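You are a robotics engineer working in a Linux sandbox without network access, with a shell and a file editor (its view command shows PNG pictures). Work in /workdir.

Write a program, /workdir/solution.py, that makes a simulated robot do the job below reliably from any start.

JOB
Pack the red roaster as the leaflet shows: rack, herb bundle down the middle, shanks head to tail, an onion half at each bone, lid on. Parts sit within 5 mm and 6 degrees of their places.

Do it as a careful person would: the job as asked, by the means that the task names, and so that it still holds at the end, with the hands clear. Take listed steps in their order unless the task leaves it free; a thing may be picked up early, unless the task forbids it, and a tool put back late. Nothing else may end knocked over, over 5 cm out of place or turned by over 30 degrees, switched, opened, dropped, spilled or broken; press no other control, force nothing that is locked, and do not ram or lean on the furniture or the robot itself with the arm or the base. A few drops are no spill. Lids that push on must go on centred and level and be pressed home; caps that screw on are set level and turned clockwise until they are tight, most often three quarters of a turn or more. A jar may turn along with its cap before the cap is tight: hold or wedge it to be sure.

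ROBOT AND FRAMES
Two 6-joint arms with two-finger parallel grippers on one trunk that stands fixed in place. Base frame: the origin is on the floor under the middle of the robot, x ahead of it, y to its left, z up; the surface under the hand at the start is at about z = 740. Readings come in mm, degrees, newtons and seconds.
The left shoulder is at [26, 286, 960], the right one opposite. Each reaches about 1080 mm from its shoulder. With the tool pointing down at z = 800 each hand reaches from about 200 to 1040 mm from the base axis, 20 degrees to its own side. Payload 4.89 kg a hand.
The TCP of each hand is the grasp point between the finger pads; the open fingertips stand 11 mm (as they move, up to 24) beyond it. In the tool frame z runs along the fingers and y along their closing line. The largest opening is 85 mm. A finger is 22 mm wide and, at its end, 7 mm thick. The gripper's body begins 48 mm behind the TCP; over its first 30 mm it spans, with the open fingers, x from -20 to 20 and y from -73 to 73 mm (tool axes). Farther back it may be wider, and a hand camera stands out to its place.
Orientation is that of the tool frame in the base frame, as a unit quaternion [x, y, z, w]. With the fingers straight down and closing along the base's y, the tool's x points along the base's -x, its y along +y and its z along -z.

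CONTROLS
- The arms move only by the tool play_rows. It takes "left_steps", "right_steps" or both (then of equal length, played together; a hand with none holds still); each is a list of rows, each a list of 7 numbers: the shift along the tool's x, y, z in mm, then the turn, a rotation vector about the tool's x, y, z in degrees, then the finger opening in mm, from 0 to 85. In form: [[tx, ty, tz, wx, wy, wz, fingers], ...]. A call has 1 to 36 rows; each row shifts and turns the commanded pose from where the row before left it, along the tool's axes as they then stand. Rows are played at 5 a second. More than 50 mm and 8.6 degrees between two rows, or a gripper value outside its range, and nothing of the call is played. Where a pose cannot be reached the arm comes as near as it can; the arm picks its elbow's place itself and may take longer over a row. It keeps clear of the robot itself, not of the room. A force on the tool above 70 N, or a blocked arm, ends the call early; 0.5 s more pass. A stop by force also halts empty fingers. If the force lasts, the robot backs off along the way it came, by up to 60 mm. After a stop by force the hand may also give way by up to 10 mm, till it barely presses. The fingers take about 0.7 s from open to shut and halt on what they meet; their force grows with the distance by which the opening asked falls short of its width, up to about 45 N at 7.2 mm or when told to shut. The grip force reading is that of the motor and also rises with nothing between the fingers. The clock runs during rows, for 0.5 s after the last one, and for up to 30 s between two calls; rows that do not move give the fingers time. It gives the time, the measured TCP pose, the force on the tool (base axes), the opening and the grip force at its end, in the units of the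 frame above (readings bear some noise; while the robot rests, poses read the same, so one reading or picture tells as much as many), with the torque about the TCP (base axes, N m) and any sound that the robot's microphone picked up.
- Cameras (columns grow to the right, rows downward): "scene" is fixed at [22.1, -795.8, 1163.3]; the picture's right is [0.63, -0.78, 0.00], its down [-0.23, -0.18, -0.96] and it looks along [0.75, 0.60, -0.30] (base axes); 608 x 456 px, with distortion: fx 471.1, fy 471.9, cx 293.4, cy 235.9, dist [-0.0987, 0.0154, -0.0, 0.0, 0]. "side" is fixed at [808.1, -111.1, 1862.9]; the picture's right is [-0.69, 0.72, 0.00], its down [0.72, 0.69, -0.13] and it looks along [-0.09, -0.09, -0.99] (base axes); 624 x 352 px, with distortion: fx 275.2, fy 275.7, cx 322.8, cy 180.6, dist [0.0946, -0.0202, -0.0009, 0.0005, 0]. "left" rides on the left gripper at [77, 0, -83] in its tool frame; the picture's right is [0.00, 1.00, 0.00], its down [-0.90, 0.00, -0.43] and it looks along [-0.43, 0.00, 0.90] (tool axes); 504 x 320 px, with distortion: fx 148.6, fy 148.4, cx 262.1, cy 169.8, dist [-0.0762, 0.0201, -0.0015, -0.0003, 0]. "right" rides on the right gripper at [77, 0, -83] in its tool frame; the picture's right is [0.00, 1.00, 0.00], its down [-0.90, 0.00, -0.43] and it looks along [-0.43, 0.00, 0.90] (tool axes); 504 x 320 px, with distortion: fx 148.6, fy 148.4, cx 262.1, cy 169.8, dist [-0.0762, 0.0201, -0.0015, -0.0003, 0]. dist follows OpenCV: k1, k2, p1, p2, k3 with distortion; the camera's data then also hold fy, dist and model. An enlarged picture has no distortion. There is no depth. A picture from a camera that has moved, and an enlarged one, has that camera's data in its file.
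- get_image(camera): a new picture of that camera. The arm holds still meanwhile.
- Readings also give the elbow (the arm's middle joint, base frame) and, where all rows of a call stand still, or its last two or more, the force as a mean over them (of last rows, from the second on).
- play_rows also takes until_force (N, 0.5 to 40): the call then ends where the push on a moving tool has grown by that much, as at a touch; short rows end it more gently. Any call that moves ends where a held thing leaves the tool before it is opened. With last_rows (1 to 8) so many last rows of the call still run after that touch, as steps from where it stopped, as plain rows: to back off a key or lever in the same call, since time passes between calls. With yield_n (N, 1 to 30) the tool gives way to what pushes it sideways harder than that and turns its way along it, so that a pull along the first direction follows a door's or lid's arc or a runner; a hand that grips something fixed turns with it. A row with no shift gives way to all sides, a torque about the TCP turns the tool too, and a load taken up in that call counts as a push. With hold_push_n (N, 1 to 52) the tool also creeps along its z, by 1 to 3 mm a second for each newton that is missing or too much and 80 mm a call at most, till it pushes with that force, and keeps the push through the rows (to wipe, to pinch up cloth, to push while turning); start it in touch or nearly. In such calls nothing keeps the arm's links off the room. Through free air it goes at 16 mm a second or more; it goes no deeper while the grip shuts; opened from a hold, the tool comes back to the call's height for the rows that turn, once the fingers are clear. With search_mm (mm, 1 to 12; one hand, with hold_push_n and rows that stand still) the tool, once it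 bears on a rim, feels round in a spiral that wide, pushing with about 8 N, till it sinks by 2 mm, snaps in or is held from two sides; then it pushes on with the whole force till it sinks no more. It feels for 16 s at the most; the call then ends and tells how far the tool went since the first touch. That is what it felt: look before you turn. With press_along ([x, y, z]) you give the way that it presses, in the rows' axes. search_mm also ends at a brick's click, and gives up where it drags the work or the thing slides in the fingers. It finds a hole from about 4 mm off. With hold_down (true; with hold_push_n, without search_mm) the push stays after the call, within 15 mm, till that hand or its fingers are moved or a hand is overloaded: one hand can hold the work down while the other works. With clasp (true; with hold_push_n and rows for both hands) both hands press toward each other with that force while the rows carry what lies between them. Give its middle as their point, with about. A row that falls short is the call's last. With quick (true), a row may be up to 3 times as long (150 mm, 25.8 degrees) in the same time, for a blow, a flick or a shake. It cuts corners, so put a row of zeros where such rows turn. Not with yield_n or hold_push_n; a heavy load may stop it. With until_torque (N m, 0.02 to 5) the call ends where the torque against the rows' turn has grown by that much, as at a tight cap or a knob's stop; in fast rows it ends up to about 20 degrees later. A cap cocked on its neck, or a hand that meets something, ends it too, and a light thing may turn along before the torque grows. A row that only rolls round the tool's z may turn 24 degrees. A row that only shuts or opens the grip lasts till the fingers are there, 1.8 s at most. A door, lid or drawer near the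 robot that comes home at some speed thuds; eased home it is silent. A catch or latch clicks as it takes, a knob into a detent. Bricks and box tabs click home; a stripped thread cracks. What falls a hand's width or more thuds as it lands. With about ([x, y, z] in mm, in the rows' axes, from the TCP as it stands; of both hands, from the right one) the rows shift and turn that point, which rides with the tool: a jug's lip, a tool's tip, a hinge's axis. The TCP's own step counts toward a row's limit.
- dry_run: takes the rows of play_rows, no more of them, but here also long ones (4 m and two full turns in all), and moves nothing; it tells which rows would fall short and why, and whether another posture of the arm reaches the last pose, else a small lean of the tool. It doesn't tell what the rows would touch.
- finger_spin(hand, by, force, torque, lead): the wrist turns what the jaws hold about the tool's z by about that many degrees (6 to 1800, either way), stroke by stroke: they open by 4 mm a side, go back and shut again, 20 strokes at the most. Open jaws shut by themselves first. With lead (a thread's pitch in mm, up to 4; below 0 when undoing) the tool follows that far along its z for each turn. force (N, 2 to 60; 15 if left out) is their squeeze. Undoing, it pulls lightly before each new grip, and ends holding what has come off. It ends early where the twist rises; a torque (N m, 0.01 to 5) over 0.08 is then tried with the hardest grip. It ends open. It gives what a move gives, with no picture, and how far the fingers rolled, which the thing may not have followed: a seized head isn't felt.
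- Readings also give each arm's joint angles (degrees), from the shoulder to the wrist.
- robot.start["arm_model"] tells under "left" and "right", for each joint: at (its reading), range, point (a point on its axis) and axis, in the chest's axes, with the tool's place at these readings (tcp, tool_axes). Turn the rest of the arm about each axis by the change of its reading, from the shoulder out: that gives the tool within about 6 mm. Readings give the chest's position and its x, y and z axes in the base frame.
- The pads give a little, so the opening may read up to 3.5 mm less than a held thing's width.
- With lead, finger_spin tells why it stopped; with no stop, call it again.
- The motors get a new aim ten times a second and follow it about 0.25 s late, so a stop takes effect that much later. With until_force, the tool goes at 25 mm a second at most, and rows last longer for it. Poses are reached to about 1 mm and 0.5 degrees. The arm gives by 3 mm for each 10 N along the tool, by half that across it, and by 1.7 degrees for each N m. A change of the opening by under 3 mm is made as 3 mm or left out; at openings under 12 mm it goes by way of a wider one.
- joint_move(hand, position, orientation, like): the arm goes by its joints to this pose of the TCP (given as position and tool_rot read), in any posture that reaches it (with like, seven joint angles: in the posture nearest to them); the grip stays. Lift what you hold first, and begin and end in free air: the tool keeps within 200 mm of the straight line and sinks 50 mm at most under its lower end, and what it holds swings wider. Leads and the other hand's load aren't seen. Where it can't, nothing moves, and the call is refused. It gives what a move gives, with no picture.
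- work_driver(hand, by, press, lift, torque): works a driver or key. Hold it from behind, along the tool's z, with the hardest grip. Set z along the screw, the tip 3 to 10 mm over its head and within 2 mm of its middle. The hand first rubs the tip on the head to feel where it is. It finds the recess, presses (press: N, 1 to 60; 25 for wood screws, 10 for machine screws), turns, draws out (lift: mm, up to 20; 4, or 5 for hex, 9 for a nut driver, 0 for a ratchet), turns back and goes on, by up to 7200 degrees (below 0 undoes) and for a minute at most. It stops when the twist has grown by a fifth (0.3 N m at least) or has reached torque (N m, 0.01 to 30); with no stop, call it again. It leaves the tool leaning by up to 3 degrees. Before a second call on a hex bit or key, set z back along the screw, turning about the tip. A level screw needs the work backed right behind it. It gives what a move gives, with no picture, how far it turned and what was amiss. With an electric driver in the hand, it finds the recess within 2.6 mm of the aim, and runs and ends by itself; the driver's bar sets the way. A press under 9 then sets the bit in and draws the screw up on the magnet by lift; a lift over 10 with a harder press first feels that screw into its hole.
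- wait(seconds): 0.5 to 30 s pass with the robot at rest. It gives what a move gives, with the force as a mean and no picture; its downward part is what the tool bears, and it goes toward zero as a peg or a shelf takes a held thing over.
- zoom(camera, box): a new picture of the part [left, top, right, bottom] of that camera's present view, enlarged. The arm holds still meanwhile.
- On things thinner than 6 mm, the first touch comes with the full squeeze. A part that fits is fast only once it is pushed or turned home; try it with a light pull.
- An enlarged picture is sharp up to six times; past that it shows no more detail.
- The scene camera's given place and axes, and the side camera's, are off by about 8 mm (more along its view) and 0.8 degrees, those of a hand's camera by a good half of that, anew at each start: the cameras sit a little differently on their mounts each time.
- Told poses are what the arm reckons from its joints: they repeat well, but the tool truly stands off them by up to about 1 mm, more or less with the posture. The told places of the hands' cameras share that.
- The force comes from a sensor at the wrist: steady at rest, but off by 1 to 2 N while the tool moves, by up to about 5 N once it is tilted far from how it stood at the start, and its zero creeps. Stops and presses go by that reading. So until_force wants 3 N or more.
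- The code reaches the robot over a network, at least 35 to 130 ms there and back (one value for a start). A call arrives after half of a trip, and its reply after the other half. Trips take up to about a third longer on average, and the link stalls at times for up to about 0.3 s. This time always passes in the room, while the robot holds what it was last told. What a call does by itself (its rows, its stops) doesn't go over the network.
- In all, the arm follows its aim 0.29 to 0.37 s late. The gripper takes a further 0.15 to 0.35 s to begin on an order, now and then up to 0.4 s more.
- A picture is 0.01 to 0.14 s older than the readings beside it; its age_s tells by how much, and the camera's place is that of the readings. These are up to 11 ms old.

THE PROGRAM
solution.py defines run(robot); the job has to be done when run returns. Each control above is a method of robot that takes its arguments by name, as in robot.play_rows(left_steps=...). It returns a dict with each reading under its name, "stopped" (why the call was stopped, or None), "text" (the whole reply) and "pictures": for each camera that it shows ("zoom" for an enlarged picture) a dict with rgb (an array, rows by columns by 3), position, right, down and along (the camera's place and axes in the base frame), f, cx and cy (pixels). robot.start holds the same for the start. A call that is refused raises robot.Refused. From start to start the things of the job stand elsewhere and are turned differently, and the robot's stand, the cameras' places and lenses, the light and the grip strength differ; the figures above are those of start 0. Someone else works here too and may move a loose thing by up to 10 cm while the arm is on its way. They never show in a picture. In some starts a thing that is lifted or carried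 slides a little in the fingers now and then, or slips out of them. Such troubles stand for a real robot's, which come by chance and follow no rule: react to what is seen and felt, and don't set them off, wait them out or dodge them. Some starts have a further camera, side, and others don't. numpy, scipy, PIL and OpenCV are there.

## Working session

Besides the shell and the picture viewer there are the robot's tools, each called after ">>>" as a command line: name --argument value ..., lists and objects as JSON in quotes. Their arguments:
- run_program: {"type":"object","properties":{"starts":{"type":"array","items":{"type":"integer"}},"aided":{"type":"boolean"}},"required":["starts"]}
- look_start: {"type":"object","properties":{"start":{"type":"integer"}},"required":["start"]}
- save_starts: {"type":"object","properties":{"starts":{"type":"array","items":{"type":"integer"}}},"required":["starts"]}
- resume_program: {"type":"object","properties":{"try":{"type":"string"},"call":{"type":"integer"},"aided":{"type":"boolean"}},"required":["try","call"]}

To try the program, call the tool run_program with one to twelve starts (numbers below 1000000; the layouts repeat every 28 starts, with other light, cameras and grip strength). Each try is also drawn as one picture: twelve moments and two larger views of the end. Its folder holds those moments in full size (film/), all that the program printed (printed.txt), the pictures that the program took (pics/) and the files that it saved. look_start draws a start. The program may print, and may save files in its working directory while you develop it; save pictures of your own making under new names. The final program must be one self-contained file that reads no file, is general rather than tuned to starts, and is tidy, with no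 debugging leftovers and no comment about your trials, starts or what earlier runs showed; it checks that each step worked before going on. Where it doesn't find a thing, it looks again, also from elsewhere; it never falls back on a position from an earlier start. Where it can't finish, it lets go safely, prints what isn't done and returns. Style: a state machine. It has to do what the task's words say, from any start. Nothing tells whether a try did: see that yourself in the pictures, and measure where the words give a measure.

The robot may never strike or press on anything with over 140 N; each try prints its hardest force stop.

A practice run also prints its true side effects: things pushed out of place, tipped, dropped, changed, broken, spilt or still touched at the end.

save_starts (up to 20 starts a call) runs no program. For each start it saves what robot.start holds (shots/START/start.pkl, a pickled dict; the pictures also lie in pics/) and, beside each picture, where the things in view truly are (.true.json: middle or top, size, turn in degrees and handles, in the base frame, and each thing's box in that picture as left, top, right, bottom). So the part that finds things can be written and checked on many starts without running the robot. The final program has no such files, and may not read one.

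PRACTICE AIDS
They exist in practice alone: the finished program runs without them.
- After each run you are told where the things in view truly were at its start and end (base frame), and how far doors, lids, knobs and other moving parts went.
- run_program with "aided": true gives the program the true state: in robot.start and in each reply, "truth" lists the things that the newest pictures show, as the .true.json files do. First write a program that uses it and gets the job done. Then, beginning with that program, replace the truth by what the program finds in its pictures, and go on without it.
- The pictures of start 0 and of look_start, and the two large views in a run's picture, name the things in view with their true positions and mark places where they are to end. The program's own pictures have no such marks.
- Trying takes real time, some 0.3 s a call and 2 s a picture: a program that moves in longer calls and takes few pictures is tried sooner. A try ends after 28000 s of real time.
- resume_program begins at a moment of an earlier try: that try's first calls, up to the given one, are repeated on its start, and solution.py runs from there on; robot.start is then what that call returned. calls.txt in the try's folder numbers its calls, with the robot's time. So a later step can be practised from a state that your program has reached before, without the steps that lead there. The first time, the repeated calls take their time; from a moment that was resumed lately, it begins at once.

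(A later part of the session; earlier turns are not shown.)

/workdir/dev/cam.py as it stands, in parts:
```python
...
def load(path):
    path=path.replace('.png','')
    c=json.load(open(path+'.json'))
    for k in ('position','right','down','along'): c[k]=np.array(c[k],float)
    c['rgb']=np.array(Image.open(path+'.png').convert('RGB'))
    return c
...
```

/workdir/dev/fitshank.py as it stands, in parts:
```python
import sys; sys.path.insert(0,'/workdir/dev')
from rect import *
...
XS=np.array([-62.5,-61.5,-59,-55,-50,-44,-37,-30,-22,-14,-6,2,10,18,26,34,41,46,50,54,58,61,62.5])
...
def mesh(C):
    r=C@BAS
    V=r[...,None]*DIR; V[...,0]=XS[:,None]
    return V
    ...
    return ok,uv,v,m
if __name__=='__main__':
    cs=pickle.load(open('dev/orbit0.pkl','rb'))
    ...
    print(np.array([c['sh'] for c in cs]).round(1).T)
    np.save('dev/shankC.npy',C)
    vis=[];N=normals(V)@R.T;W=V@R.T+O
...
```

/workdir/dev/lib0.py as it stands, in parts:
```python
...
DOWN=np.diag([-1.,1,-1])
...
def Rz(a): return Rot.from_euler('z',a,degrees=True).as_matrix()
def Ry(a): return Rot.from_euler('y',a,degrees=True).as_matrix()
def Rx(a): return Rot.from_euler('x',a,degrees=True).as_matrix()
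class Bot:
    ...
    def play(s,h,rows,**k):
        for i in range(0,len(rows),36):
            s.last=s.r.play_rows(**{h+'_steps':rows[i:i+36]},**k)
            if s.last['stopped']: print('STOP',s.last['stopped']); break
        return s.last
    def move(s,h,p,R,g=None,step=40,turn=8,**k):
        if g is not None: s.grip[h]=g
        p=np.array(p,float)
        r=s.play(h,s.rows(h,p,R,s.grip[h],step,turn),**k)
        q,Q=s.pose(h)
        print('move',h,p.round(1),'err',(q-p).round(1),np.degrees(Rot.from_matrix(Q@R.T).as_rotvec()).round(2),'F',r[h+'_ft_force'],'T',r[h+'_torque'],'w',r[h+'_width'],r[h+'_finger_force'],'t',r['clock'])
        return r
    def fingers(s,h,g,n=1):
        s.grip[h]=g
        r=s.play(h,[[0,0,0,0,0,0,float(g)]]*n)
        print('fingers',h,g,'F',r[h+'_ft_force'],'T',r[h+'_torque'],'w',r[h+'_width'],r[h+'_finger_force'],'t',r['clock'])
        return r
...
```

View /workdir/pics/m.png

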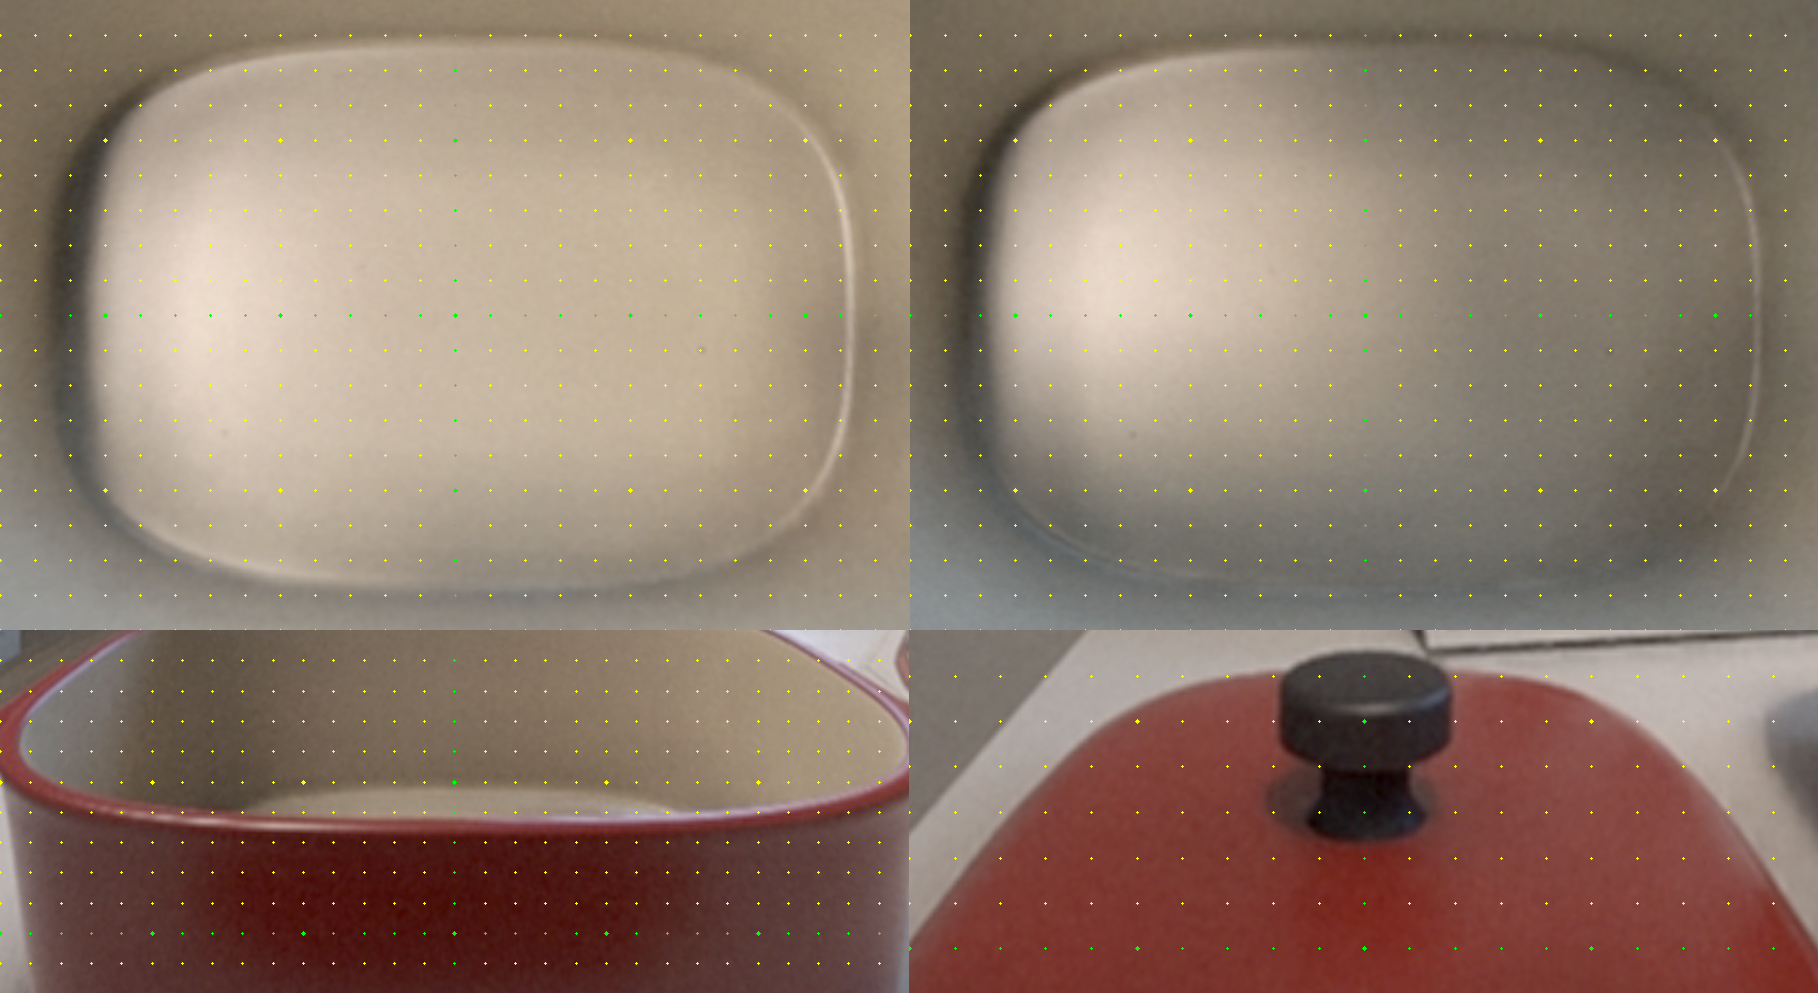

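```bash
cd /workdir; cat > dev/clear.py <<'E'
import sys; sys.path.insert(0,'/workdir/dev')
from fitshank import *
from lib0 import Rx,Ry
import itertools
C=np.load('dev/shankC.npy');SV=mesh(C)
def tipz(w): return 11+np.sqrt(57.5**2-(w/2-5.5)**2)-44
def seg(a,b,hx,step=4):
    a=np.array(a,float);b=np.array(b,float);n=int(np.linalg.norm(a-b)/step)+2
    t=np.linspace(0,1,n)[:,None];P=a+(b-a)*t
    return np.vstack([np.c_[np.full(n,x),P] for x in np.linspace(-hx,hx,int(2*hx/7)+2)])
def gripper(w,hull=True):
    t=tipz(w);h=w/2
    ang=np.arcsin((37-(h-5.5))/57.5/1.0)
    ky=62+6-(85-w)**2*0.0013;kz=-87.5+(85-w)*0.3
    P=[seg((h,t),(h+7.5,t),11),seg((h+7.5,t),(h+7.5,t-37),11),seg((h,t),(h,t-37),11)]
    if hull: P+=[seg((h+13.5,t-6.5),(h+31,t-47),7.5)]
    else: P+=[seg((h+13.5,t-6.5),(h+13.5,t-38),7.5),seg((h+13.5,t-40),(h+31,t-47),7.5)]
    P+=[seg((h+31,t-47),(ky,kz),14),seg((h+5,t-40),(h+31,t-47),14),seg((h+2,t-45),(h-3,t-58),14),seg((h*.7+9,t-60),(19,-80),19.5),seg((h*.7-3,t-60),(7,-80),19.5),seg((0,-48),(17,-48),15),seg((ky,kz),(40,-90),14)]
    P=np.vstack(P);P=np.vstack([P,P*[1,-1,1]])
    B=[(x,y,z) for x in(-54,-42,-31) for y in(-20,0,20) for z in(-73,-92,-111)]+[(x,y,z) for x,z in((85,-73),(97,-95),(64,-83)) for y in(-13,0,13)]+[(38*np.cos(a),38*np.sin(a),z) for a in np.arange(0,6.2,.5) for z in(-93,-130)]
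    return np.vstack([P,B])
def wall(P):
    f=np.clip((P[:,2]-4)/84,0,1);a=113+8*f;b=78+8*f;n=3.1
    r=((np.abs(P[:,0])/a)**n+(np.abs(P[:,1])/b)**n)**(1/n)
    g=np.hypot((np.abs(P[:,0])/a/r)**(n-1)/a,(np.abs(P[:,1])/b/r)**(n-1)/b)
    d=np.abs((r-1)/g-2.5)-2.5;dz=P[:,2]-88
    d=np.where((r>1)&(dz<0),-(r-1)/g,d)
    return np.where(dz>0,np.hypot(np.maximum(d,0),dz),d)
def box(P,c,h):
    q=np.abs(P-c)-h;return np.linalg.norm(np.maximum(q,0),axis=1)+np.minimum(q.max(1),0)
def tabs(P): return box(np.abs(P),[80,0,40],[13,2,26])
def herb(P): return np.hypot(np.maximum(np.abs(P[:,0])-42,0),np.hypot(P[:,1],P[:,2]-22.2))-10.5
def shank(P,s):
    Q=P*[s,s,1]-[-28,41,39.2];r=np.interp(Q[:,0],XS,C[:,0])+1.5
    return np.hypot(np.maximum(np.abs(Q[:,0])-62.5,0),np.maximum(np.hypot(Q[:,1],Q[:,2])-r,0))
def report(P,what):
    d=dict(wall=wall(P).min(),tab=tabs(P).min(),plate=P[:,2].min()-13.2,herb=herb(P).min())
    if what=='shank': d['other']=shank(P,-1).min()
    else: d['s1']=shank(P,1).min();d['s2']=shank(P,-1).min()
    return d
if __name__=='__main__':
  for hull in(True,False):
    out=[]
    for lean,pitch,gx,deep in itertools.product((10,14,17,20,23,26,30),(-20,-10,0,10,20,30),(-28,-24,-20,-16,-12),(4,7,10)):
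        R=Rx(lean)@Ry(pitch)@np.diag([-1.,1,-1])
        V=SV.reshape(-1,3);L=(V-[gx,0,0])@R;near=np.abs(L[:,0])<11
        lo,hi=L[near,1].min(),L[near,1].max();w=hi-lo
        p=np.array([-28+gx,41,39.2])+R@[0,(lo+hi)/2,deep-tipz(w)]
        d=report(gripper(w+4,hull)@R.T+p,'shank');out.append((min(d.values()),lean,pitch,gx,deep,w,d))
    for deep in(4,7,10):
        for o in sorted([o for o in out if o[4]==deep],key=lambda o:-o[0])[:4]: print(hull,np.round(o[:6],1),{k:round(float(v),1) for k,v in o[6].items()})
    out=[]
    for yaw,lean,pitch,low in itertools.product(range(0,180,10),(0,5,10,15,-5,-10,-15),(0,10,20,30,-10,-20,-30),(1,)):
        R=Rz(yaw)@Rx(lean)@Ry(pitch)@np.diag([-1.,1,-1])
        G=gripper(50,hull)@R.T
        c=np.array([70,38,21.2]);p=c-R[:,2]*(tipz(46)-5)
        lift=max(0,13.2+1-(G[:,2].min()+p[2]));p=p-R[:,2]*lift
        d=report(G+p,'onion');d.pop('plate');out.append((min(d.values()),yaw,lean,pitch,5-lift,d))
    for deep in(-4,0,2,4):
        for o in sorted([o for o in out if o[4]>=deep],key=lambda o:-o[0])[:3]: print(hull,'onion',np.round(o[:5],1),{k:round(float(v),1) for k,v in o[5].items()})
E
python3 dev/clear.py
```

```text
True [ -1.7  17.   10.  -28.    4.   51.7] {'wall': 0.6, 'tab': 2.1, 'plate': 10.6, 'herb': -1.7, 'other': 16.7}
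True [ -1.8  14.   10.  -28.    4.   51.7] {'wall': -1.8, 'tab': 2.2, 'plate': 12.3, 'herb': -1.8, 'other': 20.4}
True [ -1.9  20.    0.  -28.    4.   51.8] {'wall': 1.0, 'tab': 0.0, 'plate': 10.6, 'herb': -1.9, 'other': 16.7}
True [ -2.   17.    0.  -28.    4.   51.7] {'wall': -0.4, 'tab': 0.0, 'plate': 12.3, 'herb': -2.0, 'other': 20.3}
True [ -2.3  17.    0.  -28.    7.   51.7] {'wall': -1.6, 'tab': -0.8, 'plate': 9.5, 'herb': -2.3, 'other': 18.4}
True [ -2.7  20.  -10.  -28.    7.   51.8] {'wall': -0.9, 'tab': -1.8, 'plate': 6.0, 'herb': -2.7, 'other': 20.5}
True [ -2.9  17.   10.  -28.    7.   51.7] {'wall': -0.7, 'tab': 2.1, 'plate': 7.7, 'herb': -2.9, 'other': 14.8}
True [ -3.   14.   10.  -28.    7.   51.7] {'wall': -3.0, 'tab': 2.2, 'plate': 9.5, 'herb': -1.7, 'other': 18.4}
True [ -3.   30.  -10.  -28.   10.   52.5] {'wall': 0.6, 'tab': -1.9, 'plate': -1.8, 'herb': -3.0, 'other': 14.5}
True [ -3.2  17.   10.  -28.   10.   51.7] {'wall': -1.9, 'tab': 2.1, 'plate': 4.9, 'herb': -3.2, 'other': 13.2}
True [ -3.4  17.   20.  -28.   10.   51.7] {'wall': -2.0, 'tab': 3.0, 'plate': 3.5, 'herb': -3.4, 'other': 11.4}
True [ -3.5  17.    0.  -28.   10.   51.7] {'wall': -2.7, 'tab': -1.7, 'plate': 6.6, 'herb': -3.5, 'other': 16.6}
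True onion [  1.4 110.  -15.  -10.   -2.4] {'wall': 1.4, 'tab': 16.3, 'herb': 2.7, 's1': 1.4, 's2': 18.2}
True onion [  0.   60.  -10.  -10.    0.3] {'wall': 6.6, 'tab': 2.2, 'herb': 29.7, 's1': 0.0, 's2': 33.6}
True onion [  0.   60.  -15.  -10.   -2.4] {'wall': 6.8, 'tab': 6.4, 'herb': 29.7, 's1': 0.0, 's2': 35.0}
True onion [  0.   60.  -10.  -10.    0.3] {'wall': 6.6, 'tab': 2.2, 'herb': 29.7, 's1': 0.0, 's2': 33.6}
True onion [  0.   70.  -10.  -10.    0.3] {'wall': 3.3, 'tab': 5.1, 'herb': 24.6, 's1': 0.0, 's2': 36.4}
True onion [  0.   80.  -10.  -10.    0.3] {'wall': 0.7, 'tab': 10.4, 'herb': 19.7, 's1': 0.0, 's2': 35.6}
True onion [ -0.8  60.   -5.  -10.    3. ] {'wall': 1.4, 'tab': -0.8, 'herb': 29.7, 's1': 0.0, 's2': 32.6}
True onion [ -1.1  50.    0.  -10.    5. ] {'wall': 1.9, 'tab': -1.1, 'herb': 31.1, 's1': 0.8, 's2': 25.5}
True onion [ -1.7  50.    5.  -10.    3. ] {'wall': -1.6, 'tab': -1.7, 'herb': 31.1, 's1': 2.5, 's2': 24.8}
True onion [ -1.1  50.    0.  -10.    5. ] {'wall': 1.9, 'tab': -1.1, 'herb': 31.1, 's1': 0.8, 's2': 25.5}
True onion [ -1.7  50.    0.  -20.    4.2] {'wall': 7.2, 'tab': -1.7, 'herb': 29.1, 's1': 0.0, 's2': 16.9}
True onion [ -1.9  60.    0.  -20.    4.2] {'wall': 1.3, 'tab': -1.9, 'herb': 27.7, 's1': 0.0, 's2': 19.4}
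False [ -0.7  10.    0.  -16.    4.   51.7] {'wall': -0.4, 'tab': 9.7, 'plate': 16.6, 'herb': -0.7, 'other': 28.0}
False [ -0.7  10.    0.  -12.    4.   51.7] {'wall': 0.1, 'tab': 13.5, 'plate': 16.6, 'herb': -0.7, 'other': 27.8}
False [ -0.9  10.    0.  -20.    4.   51.9] {'wall': -0.9, 'tab': 6.2, 'plate': 16.6, 'herb': -0.8, 'other': 27.9}
False [ -1.4  14.   20.  -28.    4.   51.7] {'wall': 0.0, 'tab': 2.9, 'plate': 10.7, 'herb': -1.4, 'other': 18.1}
False [ -1.7  14.   10.  -28.    7.   51.7] {'wall': -1.6, 'tab': 2.2, 'plate': 9.5, 'herb': -1.7, 'other': 18.4}
False [ -2.2  14.    0.  -28.    7.   51.7] {'wall': -2.1, 'tab': -1.8, 'plate': 11.2, 'herb': -2.2, 'other': 21.8}
False [ -2.3  17.  -10.  -28.    7.   51.7] {'wall': -1.7, 'tab': -1.8, 'plate': 7.7, 'herb': -2.3, 'other': 23.3}
False [ -2.3  17.    0.  -28.    7.   51.7] {'wall': -1.2, 'tab': -0.8, 'plate': 9.5, 'herb': -2.3, 'other': 18.4}
False [ -2.8  30.  -10.  -28.   10.   52.5] {'wall': 0.6, 'tab': -1.9, 'plate': -1.8, 'herb': -2.8, 'other': 14.5}
False [ -3.1  14.    0.  -28.   10.   51.7] {'wall': -3.1, 'tab': -1.1, 'plate': 8.3, 'herb': -2.7, 'other': 19.9}
False [ -3.1  17.   20.  -28.   10.   51.7] {'wall': -2.0, 'tab': 3.0, 'plate': 3.5, 'herb': -3.1, 'other': 11.4}
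False [ -3.2  17.   10.  -28.   10.   51.7] {'wall': -1.9, 'tab': 2.1, 'plate': 4.9, 'herb': -3.2, 'other': 13.2}
False onion [  1.4 110.  -15.  -10.   -2.4] {'wall': 1.4, 'tab': 16.3, 'herb': 3.4, 's1': 1.4, 's2': 18.2}
False onion [  0.  50. -15. -20.  -4.] {'wall': 4.9, 'tab': 0.7, 'herb': 29.3, 's1': 0.0, 's2': 24.1}
False onion [  0.   60.  -10.  -10.    0.3] {'wall': 6.6, 'tab': 2.2, 'herb': 29.7, 's1': 0.0, 's2': 33.6}
False onion [  0.   60.  -10.  -10.    0.3] {'wall': 6.6, 'tab': 2.2, 'herb': 29.7, 's1': 0.0, 's2': 33.6}
False onion [  0.   70.  -10.  -10.    0.3] {'wall': 3.3, 'tab': 5.1, 'herb': 24.6, 's1': 0.0, 's2': 36.4}
False onion [  0.   80.  -10.  -10.    0.3] {'wall': 0.7, 'tab': 10.4, 'herb': 19.7, 's1': 0.0, 's2': 35.6}
False onion [ -0.8  60.   -5.  -10.    3. ] {'wall': 1.4, 'tab': -0.8, 'herb': 29.7, 's1': 0.0, 's2': 32.6}
False onion [ -1.1  50.    0.  -10.    5. ] {'wall': 1.9, 'tab': -1.1, 'herb': 31.1, 's1': 0.8, 's2': 25.5}
False onion [ -1.7  50.    5.  -10.    3. ] {'wall': -1.6, 'tab': -1.7, 'herb': 31.1, 's1': 2.5, 's2': 24.8}
False onion [ -1.1  50.    0.  -10.    5. ] {'wall': 1.9, 'tab': -1.1, 'herb': 31.1, 's1': 0.8, 's2': 25.5}
False onion [ -1.8  50.    0.  -20.    4.2] {'wall': 7.2, 'tab': -1.8, 'herb': 29.1, 's1': 0.0, 's2': 16.9}
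False onion [ -1.9  60.    0.  -20.    4.2] {'wall': 1.3, 'tab': -1.9, 'herb': 27.7, 's1': 0.0, 's2': 19.4}
```

```bash
cd /workdir; cat > dev/x8.py <<'E'
def tipz(w): return 11+np.sqrt(57.5**2-(w/2-5.5)**2)-44
def squeeze(b,h,g,want):
    while g>10:
        g-=3;b.grip[h]=g
        r=b.play(h,[[0,0,0,0,0,0,float(g)]]*3)
        if r[h+'_finger_force']>1.5: print('   g',g,'w',r[h+'_width'],'f',r[h+'_finger_force'])
        if r[h+'_finger_force']>want: break
    return g
def get(robot,name,near):
    g=robot.get_image(camera='side')
    t=min([t for t in g['truth'] if name in t['name']],key=lambda t:np.linalg.norm(np.array(t['centre'][:2])-near[:2]))
    print('   TRUE',t['centre'],t['yaw'],t['tilt'],t['foot_top_z']);return np.array(t['centre']),t['yaw']
def run(robot):
    b=Bot(robot);h='left'
    c,yaw=get(robot,'shank',np.array([724,101]))
    b.move(h,c+[0,0,120],DOWN,66)
    for gx,g0 in((-35,62),(0,56),(10,53),(20,47),(30,44)):
        R=Rz(yaw)@DOWN;p=c+Rz(yaw)@[gx,0,tipz(g0-10)-10]
        print('=== shank',gx)
        b.move(h,p+[0,0,50],R,64);b.move(h,p,R);squeeze(b,h,g0,8)
        b.move(h,p+[0,0,60],R);b.move(h,p+[-60,0,60],R);b.move(h,p+[0,0,60],R);get(robot,'shank',c)
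        b.move(h,p+[0,0,8],R);b.move(h,p,R,step=4);b.fingers(h,b.grip[h]+10,4);b.move(h,p+[0,0,60],R)
        c,yaw=get(robot,'shank',c)
    c,yaw=get(robot,'onion',np.array([839,13]))
    R=Ry(-8)@DOWN
    b.move(h,c+[0,0,120],R,58)
    for up in(4,10,14,18,22):
        print('=== onion',up)
        p=np.array([c[0],c[1],752+up])-R[:,2]*tipz(44)
        b.move(h,p+[0,0,50],R,58);b.move(h,p,R);squeeze(b,h,51,8)
        b.move(h,p+[0,0,60],R);b.move(h,p+[-60,0,60],R);b.move(h,p+[0,0,60],R);get(robot,'onion',c)
        b.move(h,p+[0,0,8],R);b.move(h,p,R,step=4);b.fingers(h,b.grip[h]+10,4);b.move(h,p+[0,0,60],R)
        c,yaw=get(robot,'onion',c)
E
cat dev/lib0.py dev/x8.py > solution.py
```

```text
(no output)
```

>>> run_program --starts '[0]' --aided true

```text
start 0: the program ran to its end; ended at 189 s after 161 calls; force stops 0; side effects: none; picture: runs/012_start0/film.png
truly, at the start (base frame, mm): red roaster middle [752.0, -324.0, 784.0], turned -88.0 degrees; roasting rack middle [750.0, -125.0, 771.0], turned -95.0 degrees; seared lamb shank middle [724.0, 101.0, 778.0], turned -1.0 degrees; red onion half middle [834.0, 146.0, 763.0], turned 82.0 degrees; seared lamb shank middle [723.0, 23.0, 778.0], turned -1.0 degrees; red onion half middle [839.0, 13.0, 766.0], turned 86.0 degrees; herb bundle middle [970.0, 122.0, 761.0], turned 180.0 degrees; red roaster lid middle [753.0, -538.0, 770.0], turned -89.0 degrees; white prep board middle [815.0, 61.0, 746.0], turned -91.0 degrees
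truly, at the end (base frame, mm): red roaster middle [752.0, -324.0, 784.0], turned -88.0 degrees; roasting rack middle [750.0, -125.0, 771.0], turned -95.0 degrees; seared lamb shank middle [722.0, 98.0, 778.0], turned -3.0 degrees; red onion half middle [834.0, 146.0, 763.0], turned 82.0 degrees; seared lamb shank middle [750.0, 36.0, 778.0], turned 0.0 degrees; red onion half middle [839.0, 13.0, 766.0], turned 87.0 degrees; herb bundle middle [970.0, 122.0, 761.0], turned 180.0 degrees; red roaster lid middle [753.0, -538.0, 770.0], turned -89.0 degrees; white prep board middle [815.0, 61.0, 746.0], turned -91.0 degrees; leaflet middle [1069.0, -321.0, 873.0], turned -99.0 degrees
41.9] err [ 0.3 -0.3  0.1] [-0.23 -0.14 -0.02] F [-0.2, -0.5, 0.4] T [0.06, -0.03, 0.02] w 58.0 0.1 t 150.2
move left [836.9  13.  791.9] err [-0.1  0.5  0.2] [-0.23 -0.14 -0.02] F [0.1, -0.8, 0.1] T [0.11, 0.01, 0.03] w 58.0 0.2 t 151.3
   g 36 w 39.2 f 11.5
move left [836.9  13.  851.9] err [ 0.3 -0.2  0.1] [-0.15 -0.26  0.45] F [0.8, -0.4, -1.0] T [0.05, 0.1, 0.01] w 39.2 11.2 t 160.1
move left [776.9  13.  851.9] err [0.2 0.7 0. ] [ 0.24 -0.14 -0.1 ] F [0.5, -0.2, -1.4] T [0.05, 0.06, 0.02] w 39.2 11.3 t 161.2
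move left [836.9  13.  851.9] err [-0.2 -0.7  0.2] [-0.11  0.43 -0.12] F [-0.4, -0.2, -0.3] T [0.02, -0.06, 0.0] w 39.2 11.3 t 162.3
   TRUE [840.0, 13.0, 826.0] 86.0 0 [812.0, 840.0]
move left [836.9  13.  799.9] err [0.5 0.2 0. ] [-0.11 -0.26 -0.12] F [0.1, -0.4, -0.8] T [0.05, 0.0, 0.03] w 39.2 11.7 t 163.5
move left [836.9  13.  791.9] err [-0.1 -0.4  0.1] [ 0.35 -0.02 -0.09] F [-0.3, -0.5, 0.7] T [0.1, -0.01, 0.03] w 39.2 11.0 t 164.8
fingers left 46 F [0.3, -0.6, 0.5] T [0.08, 0.06, 0.03] w 45.9 0.0 t 166.7
move left [836.9  13.  851.9] err [-0.1  1.  -1. ] [-0.45 -0.02 -0.15] F [0.4, 0.4, -0.5] T [-0.07, 0.05, -0.02] w 45.9 0.1 t 167.9
   TRUE [840.0, 13.0, 766.0] 87.0 0 [752.0, 780.0]
=== onion 22
move left [836.9  13.  845.9] err [-0.4 -1.   0.2] [ 0.36 -0.02 -0.2 ] F [0.1, -0.5, -0.4] T [0.07, 0.01, 0.03] w 58.0 0.0 t 169.5
move left [836.9  13.  795.9] err [ 0.2 -0.2  0.6] [ 0.02 -0.26 -0.23] F [0.4, -0.5, -0.2] T [0.05, 0.05, 0.02] w 58.0 0.1 t 170.6
   g 33 w 34.7 f 4.0
   g 30 w 34.7 f 19.7
move left [836.9  13.  855.9] err [ 0.5  0.  -0.5] [-0.37  0.2   0.32] F [0.6, -0.1, -0.4] T [0.0, 0.08, 0.0] w 34.7 19.3 t 181.7
move left [776.9  13.  855.9] err [0.3 0.9 0.6] [ 0.24  0.2  -0.21] F [0.2, -0.2, -0.2] T [0.03, 0.02, 0.0] w 34.7 19.6 t 183.0
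move left [836.9  13.  855.9] err [-0.4  0.1  0. ] [ 0.02 -0.15 -0.23] F [0.1, 0.1, -0.3] T [-0.04, 0.0, 0.01] w 34.7 19.6 t 184.1
   TRUE [839.0, 13.0, 825.0] 87.0 0 [811.0, 840.0]
move left [836.9  13.  803.9] err [ 0.1 -0.2  0. ] [-0.02 -0.14  0.34] F [0.3, 0.6, -0.3] T [-0.08, 0.05, 0.01] w 34.7 19.4 t 185.3
move left [836.9  13.  795.9] err [-0.1 -0.1  0.5] [-0.02 -0.14  0.34] F [-0.1, 0.1, 0.0] T [-0.02, -0.02, 0.01] w 34.7 19.9 t 186.6
fingers left 40 F [-0.1, -0.1, 0.1] T [0.01, -0.02, 0.02] w 40.3 0.0 t 188.3
move left [836.9  13.  855.9] err [ 0.5  0.5 -0.1] [0.1  0.32 0.24] F [0.0, -0.2, -0.3] T [0.03, 0.0, 0.01] w 40.3 0.0 t 189.4
   TRUE [839.0, 13.0, 766.0] 87.0 0 [752.0, 780.0]
```

```bash
cd /workdir; grep -v -E '^(move|fingers)' runs/012_start0/printed.txt
```

```text
   TRUE [724.0, 101.0, 778.0] -1.0 0 [752.0, 804.0]
=== shank -35
   g 50 w 52.1 f 8.3
   TRUE [724.0, 101.0, 838.0] -1.0 0 [811.0, 864.0]
   TRUE [724.0, 101.0, 778.0] -1.0 0 [752.0, 804.0]
=== shank 0
   g 44 w 45.6 f 4.8
   g 41 w 44.5 f 17.9
   TRUE [723.0, 100.0, 837.0] -2.0 0 [811.0, 864.0]
   TRUE [723.0, 100.0, 778.0] -2.0 0 [752.0, 804.0]
=== shank 10
STOP stopped in row 3 (left hand): the held thing left the tool; the commanded pose is now the measured one
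   g 41 w 42.3 f 6.9
   g 38 w 40.9 f 14.1
   TRUE [724.0, 99.0, 838.0] -2.0 0 [811.0, 864.0]
   TRUE [724.0, 99.0, 778.0] -2.0 0 [752.0, 804.0]
=== shank 20
STOP stopped in row 3 (left hand): the held thing left the tool; the commanded pose is now the measured one
   g 32 w 34.7 f 14.6
   TRUE [722.0, 99.0, 837.0] -3.0 0 [810.0, 863.0]
   TRUE [723.0, 98.0, 778.0] -2.0 0 [752.0, 804.0]
=== shank 30
   g 29 w 30.5 f 4.2
   g 26 w 29.1 f 15.8
   TRUE [723.0, 98.0, 836.0] -3.0 7 [802.0, 869.0]
   TRUE [722.0, 98.0, 778.0] -3.0 0 [752.0, 804.0]
   TRUE [839.0, 13.0, 766.0] 86.0 0 [752.0, 780.0]
=== onion 4
   g 42 w 45.6 f 17.2
   TRUE [839.0, 14.0, 825.0] 86.0 0 [811.0, 840.0]
   TRUE [839.0, 13.0, 766.0] 86.0 0 [752.0, 780.0]
=== onion 10
   g 42 w 45.1 f 11.4
   TRUE [839.0, 13.0, 825.0] 86.0 0 [811.0, 840.0]
   TRUE [839.0, 13.0, 766.0] 86.0 0 [752.0, 780.0]
=== onion 14
   g 42 w 43.1 f 3.2
   g 39 w 43.1 f 19.5
   TRUE [839.0, 13.0, 825.0] 86.0 0 [811.0, 840.0]
   TRUE [840.0, 13.0, 766.0] 86.0 0 [752.0, 780.0]
=== onion 18
   g 36 w 39.2 f 11.5
   TRUE [840.0, 13.0, 826.0] 86.0 0 [812.0, 840.0]
   TRUE [840.0, 13.0, 766.0] 87.0 0 [752.0, 780.0]
=== onion 22
   g 33 w 34.7 f 4.0
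   g 30 w 34.7 f 19.7
   TRUE [839.0, 13.0, 825.0] 87.0 0 [811.0, 840.0]
   TRUE [839.0, 13.0, 766.0] 87.0 0 [752.0, 780.0]
```

```bash
cd /workdir; grep -n -B4 -A3 STOP runs/012_start0/printed.txt | cut -c1-170; python3 - <<'E'
import glob,json
print(glob.glob('/workdir/runs/012_start0/*'))
print(sorted(glob.glob('/workdir/runs/012_start0/pics/*'))[8:20])
E
```

```text
29-   TRUE [723.0, 100.0, 778.0] -2.0 0 [752.0, 804.0]
30-=== shank 10
31-move left [733.   99.7 840.2] err [0.5 0.9 0.5] [ 0.11 -0.12  0.4 ] F [-0.6, -0.5, -0.3] T [0.05, -0.1, 0.02] w 64.4 0.1 t 39.6
32-move left [733.   99.7 790.2] err [-0.7  0.   0.2] [ 0.12  0.11 -0.06] F [-0.3, 0.2, 0.1] T [-0.03, -0.06, 0.02] w 64.4 0.1 t 40.7
33:STOP stopped in row 3 (left hand): the held thing left the tool; the commanded pose is now the measured one
34-   g 41 w 42.3 f 6.9
35-   g 38 w 40.9 f 14.1
36-move left [733.   99.7 850.2] err [ 0.3  0.5 -0.1] [ 0.23  0.11 -0.06] F [0.8, -0.1, -2.8] T [0.01, 0.07, 0.0] w 40.9 13.8 t 49.5
--
44-   TRUE [724.0, 99.0, 778.0] -2.0 0 [752.0, 804.0]
45-=== shank 20
46-move left [744.   98.3 841. ] err [-0.2  0.1 -0.5] [ 0.23 -0.   -0.06] F [0.4, -0.8, -0.7] T [0.1, 0.05, 0.01] w 64.4 0.1 t 58.9
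47-move left [744.   98.3 791. ] err [ 0.3 -0.3  0.5] [ 0.23 -0.   -0.18] F [-0.1, -0.2, 0.4] T [0.03, -0.01, 0.01] w 64.4 0.1 t 60.0
48:STOP stopped in row 3 (left hand): the held thing left the tool; the commanded pose is now the measured one
49-   g 32 w 34.7 f 14.6
50-move left [744.   98.3 851. ] err [ 0.4 -0.2 -0.2] [ 0.23 -0.   -0.06] F [-0.1, 0.4, -1.7] T [-0.07, -0.08, 0.01] w 34.7 14.1 t 68.9
51-move left [684.   98.3 851. ] err [ 0.2  0.1 -0.1] [-0.23  0.23 -0.06] F [-0.1, -0.7, -2.5] T [0.1, -0.07, 0.02] w 34.7 14.2 t 70.0
['/workdir/runs/012_start0/film', '/workdir/runs/012_start0/calls.txt', '/workdir/runs/012_start0/solution.py', '/workdir/runs/012_start0/printed.txt', '/workdir/runs/012_start0/pics', '/workdir/runs/012_start0/film.png']
['/workdir/runs/012_start0/pics/001_side.json', '/workdir/runs/012_start0/pics/001_side.png', '/workdir/runs/012_start0/pics/014_side.json', '/workdir/runs/012_start0/pics/014_side.png', '/workdir/runs/012_start0/pics/020_side.json', '/workdir/runs/012_start0/pics/020_side.png', '/workdir/runs/012_start0/pics/033_side.json', '/workdir/runs/012_start0/pics/033_side.png', '/workdir/runs/012_start0/pics/039_side.json', '/workdir/runs/012_start0/pics/039_side.png', '/workdir/runs/012_start0/pics/052_side.json', '/workdir/runs/012_start0/pics/052_side.png']
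```

View /workdir/runs/012_start0/film.png

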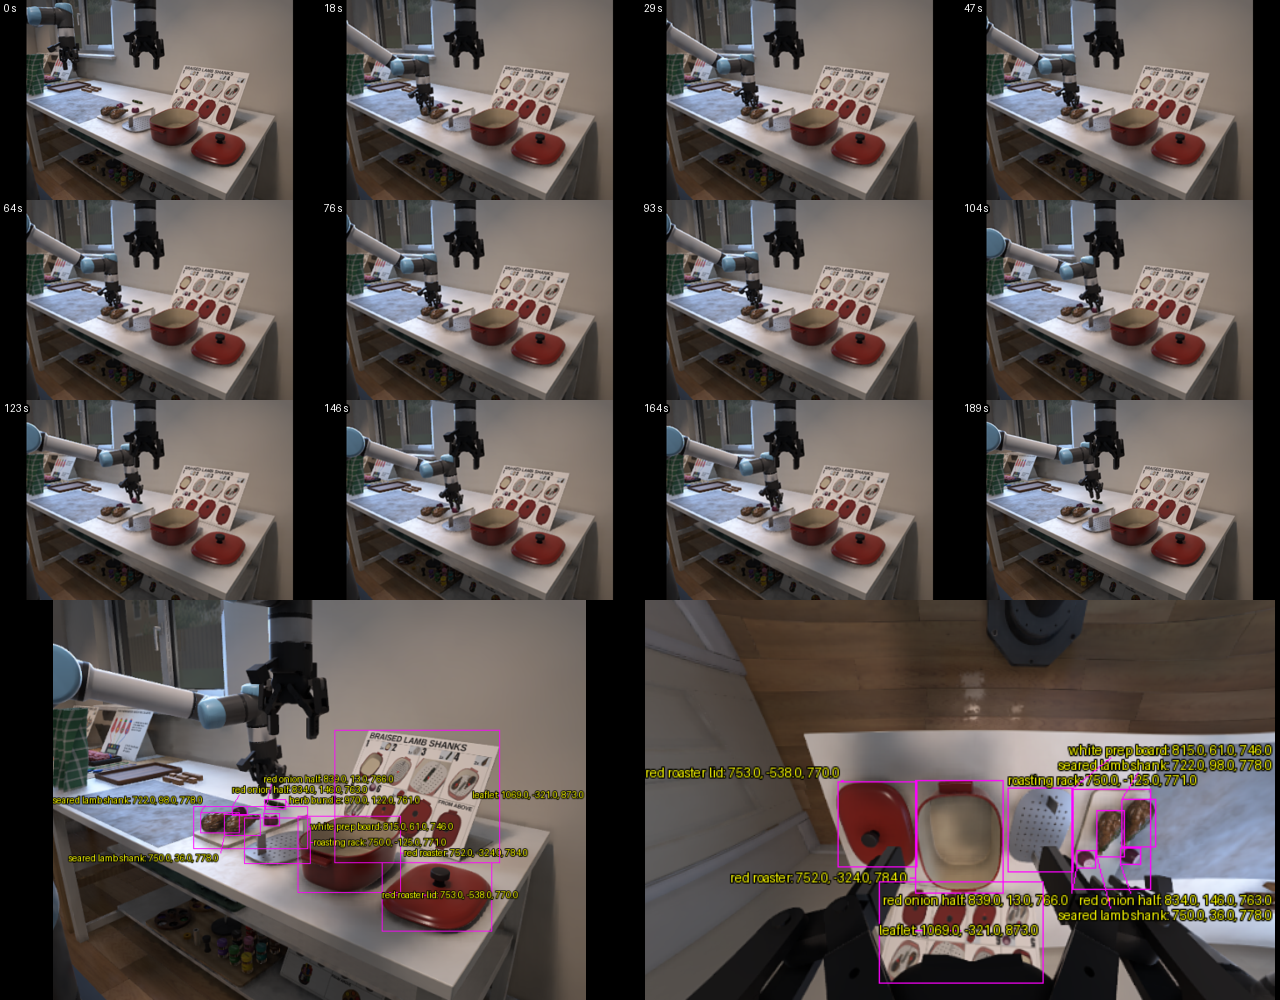

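```bash
cd /workdir; python3 - <<'E'
from PIL import Image
import glob
fs=sorted(glob.glob('runs/012_start0/film/*'));print(fs)
ims=[Image.open(f).crop((310,190,410,290)).resize((400,400),Image.BICUBIC) for f in sorted(glob.glob('runs/012_start0/pics/*side.png'))[:8]]
M=Image.new('RGB',(1600,800))
for k,i in enumerate(ims): M.paste(i,(k%4*400,k//4*400))
M.save('pics/m.png')
E
sed -n 1,30p runs/012_start0/printed.txt | cut -c1-150
```

```text
['runs/012_start0/film/00_0s.png', 'runs/012_start0/film/01_18s.png', 'runs/012_start0/film/02_29s.png', 'runs/012_start0/film/03_47s.png', 'runs/012_start0/film/04_64s.png', 'runs/012_start0/film/05_76s.png', 'runs/012_start0/film/06_93s.png', 'runs/012_start0/film/07_104s.png', 'runs/012_start0/film/08_123s.png', 'runs/012_start0/film/09_146s.png', 'runs/012_start0/film/10_164s.png', 'runs/012_start0/film/11_189s.png']
   TRUE [724.0, 101.0, 778.0] -1.0 0 [752.0, 804.0]
move left [724. 101. 898.] err [-0.1 -0.6  0. ] [ 0.    0.11 -0.11] F [0.7, 0.2, -1.0] T [-0.04, 0.1, 0.01] w 66.4 0.1 t 2.0
=== shank -35
move left [689.  101.6 838.7] err [0.3 0.4 0.3] [0.  0.  0.2] F [0.9, -0.7, 0.3] T [0.09, 0.12, 0.02] w 63.3 0.2 t 3.1
move left [689.  101.6 788.7] err [ 0.6 -0.3 -0.2] [ 0.    0.11 -0.15] F [-0.4, -0.9, -0.5] T [0.12, -0.08, 0.01] w 63.3 0.1 t 4.2
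   g 50 w 52.1 f 8.3
move left [689.  101.6 848.7] err [-0.9 -0.4 -0.4] [-0.   -0.46 -0.03] F [-0.1, -0.4, -2.7] T [0.05, 0.02, 0.0] w 52.1 8.4 t 11.2
move left [629.  101.6 848.7] err [0.4 0.7 0.4] [ 0.    0.23 -0.03] F [0.2, -0.2, -2.6] T [0.05, 0.05, 0.01] w 52.1 7.6 t 12.4
move left [689.  101.6 848.7] err [-0.2 -0.1  0.2] [ 0.    0.34 -0.03] F [0.2, 0.0, -1.8] T [-0.03, 0.05, 0.0] w 52.1 8.5 t 13.5
   TRUE [724.0, 101.0, 838.0] -1.0 0 [811.0, 864.0]
move left [689.  101.6 796.7] err [ 0.6 -0.  -0.6] [-0.12 -0.46 -0.03] F [-0.3, -0.5, -1.7] T [0.06, -0.02, 0.01] w 52.1 8.2 t 14.7
move left [689.  101.6 788.7] err [ 0.2 -0.2  0.4] [ 0.34 -0.23 -0.03] F [0.0, 0.4, -1.4] T [-0.05, 0.04, 0.02] w 52.1 8.3 t 15.8
fingers left 60 F [-0.2, 0.7, 0.4] T [-0.1, -0.03, 0.02] w 60.5 0.0 t 17.7
move left [689.  101.6 848.7] err [-0.7 -0.  -0.2] [-0.11  0.12 -0.03] F [0.1, -0.5, -0.6] T [0.06, 0.01, 0.01] w 60.5 0.1 t 18.8
   TRUE [724.0, 101.0, 778.0] -1.0 0 [752.0, 804.0]
=== shank 0
move left [724.  101.  839.8] err [-0.5  0.1  0. ] [ 0.34 -0.23 -0.03] F [0.1, 0.0, -0.6] T [-0.01, 0.01, 0.0] w 64.4 0.1 t 20.4
move left [724.  101.  789.8] err [ 0.7 -0.4  1. ] [-0.11  0.12  0.54] F [-0.5, 0.5, -1.0] T [-0.08, -0.07, 0.01] w 64.4 0.0 t 21.5
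   g 44 w 45.6 f 4.8
   g 41 w 44.5 f 17.9
move left [724.  101.  849.8] err [-0.7  0.6 -1.1] [-0.35 -0.23 -0.03] F [-0.4, 0.2, -2.2] T [-0.04, -0.07, 0.01] w 44.5 18.2 t 30.1
move left [664.  101.  849.8] err [ 0.5  0.6 -0.1] [ 0.12  0.11 -0.03] F [0.7, 0.5, -1.8] T [-0.05, 0.08, 0.02] w 44.5 17.6 t 31.2
move left [724.  101.  849.8] err [-0.2  0.   0.4] [-0.   -0.23 -0.15] F [-0.2, 0.5, -2.7] T [-0.1, -0.05, 0.02] w 44.5 17.8 t 32.3
   TRUE [723.0, 100.0, 837.0] -2.0 0 [811.0, 864.0]
move left [724.  101.  797.8] err [ 0.1 -0.3  0. ] [ 0.11 -0.12 -0.15] F [0.2, 0.2, -1.4] T [-0.04, 0.01, 0.02] w 44.5 17.6 t 33.6
move left [724.  101.  789.8] err [ 0.2 -0.2  1.2] [ 0.11 -0.12 -0.15] F [0.3, -0.3, 1.9] T [0.04, -0.01, 0.03] w 44.5 18.0 t 34.9
fingers left 51 F [0.0, -0.3, -0.7] T [0.04, -0.01, 0.02] w 51.5 0.0 t 36.8
move left [724.  101.  849.8] err [-0.4 -0.6 -0.3] [-0.   -0.11 -0.15] F [-0.1, -0.1, -0.5] T [0.02, -0.01, 0.0] w 51.5 0.1 t 37.9
   TRUE [723.0, 100.0, 778.0] -2.0 0 [752.0, 804.0]
=== shank 10
```

View /workdir/pics/m.png

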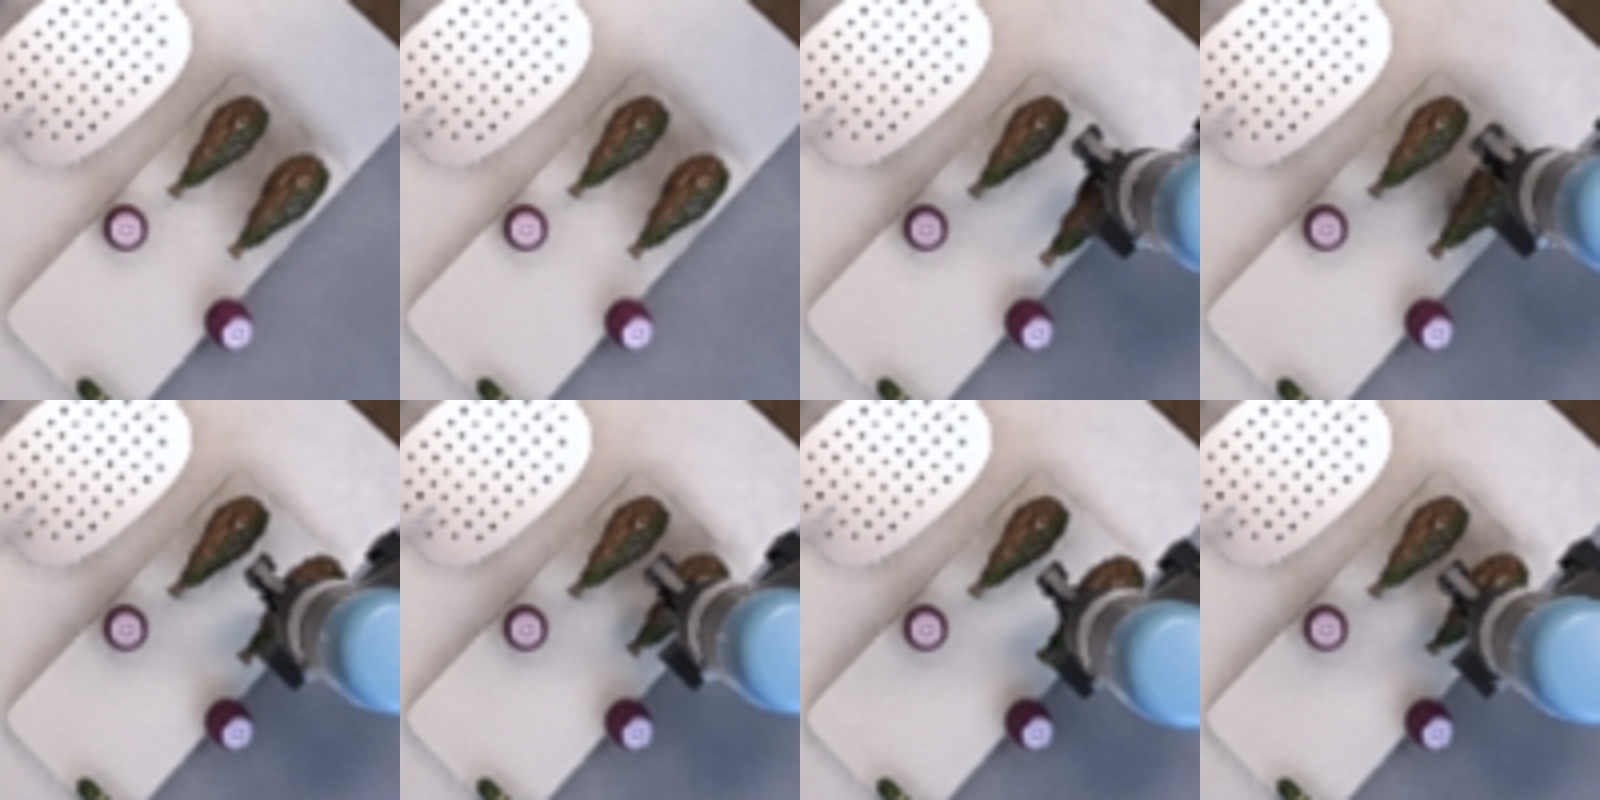

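```bash
cd /workdir; python3 - <<'E'
from PIL import Image
import glob
fs=sorted(glob.glob('runs/012_start0/pics/*side.png'))[8:];print([f[-12:-9] for f in fs])
ims=[Image.open(f).crop((310,190,410,290)).resize((250,250),Image.BICUBIC) for f in fs]
M=Image.new('RGB',(1750,500))
for k,i in enumerate(ims): M.paste(i,(k%7*250,k//7*250))
M.save('pics/m.png')
E
```

```text
['072', '078', '092', '098', '099', '111', '117', '128', '134', '145', '151', '163', '169', '184', '189']
```

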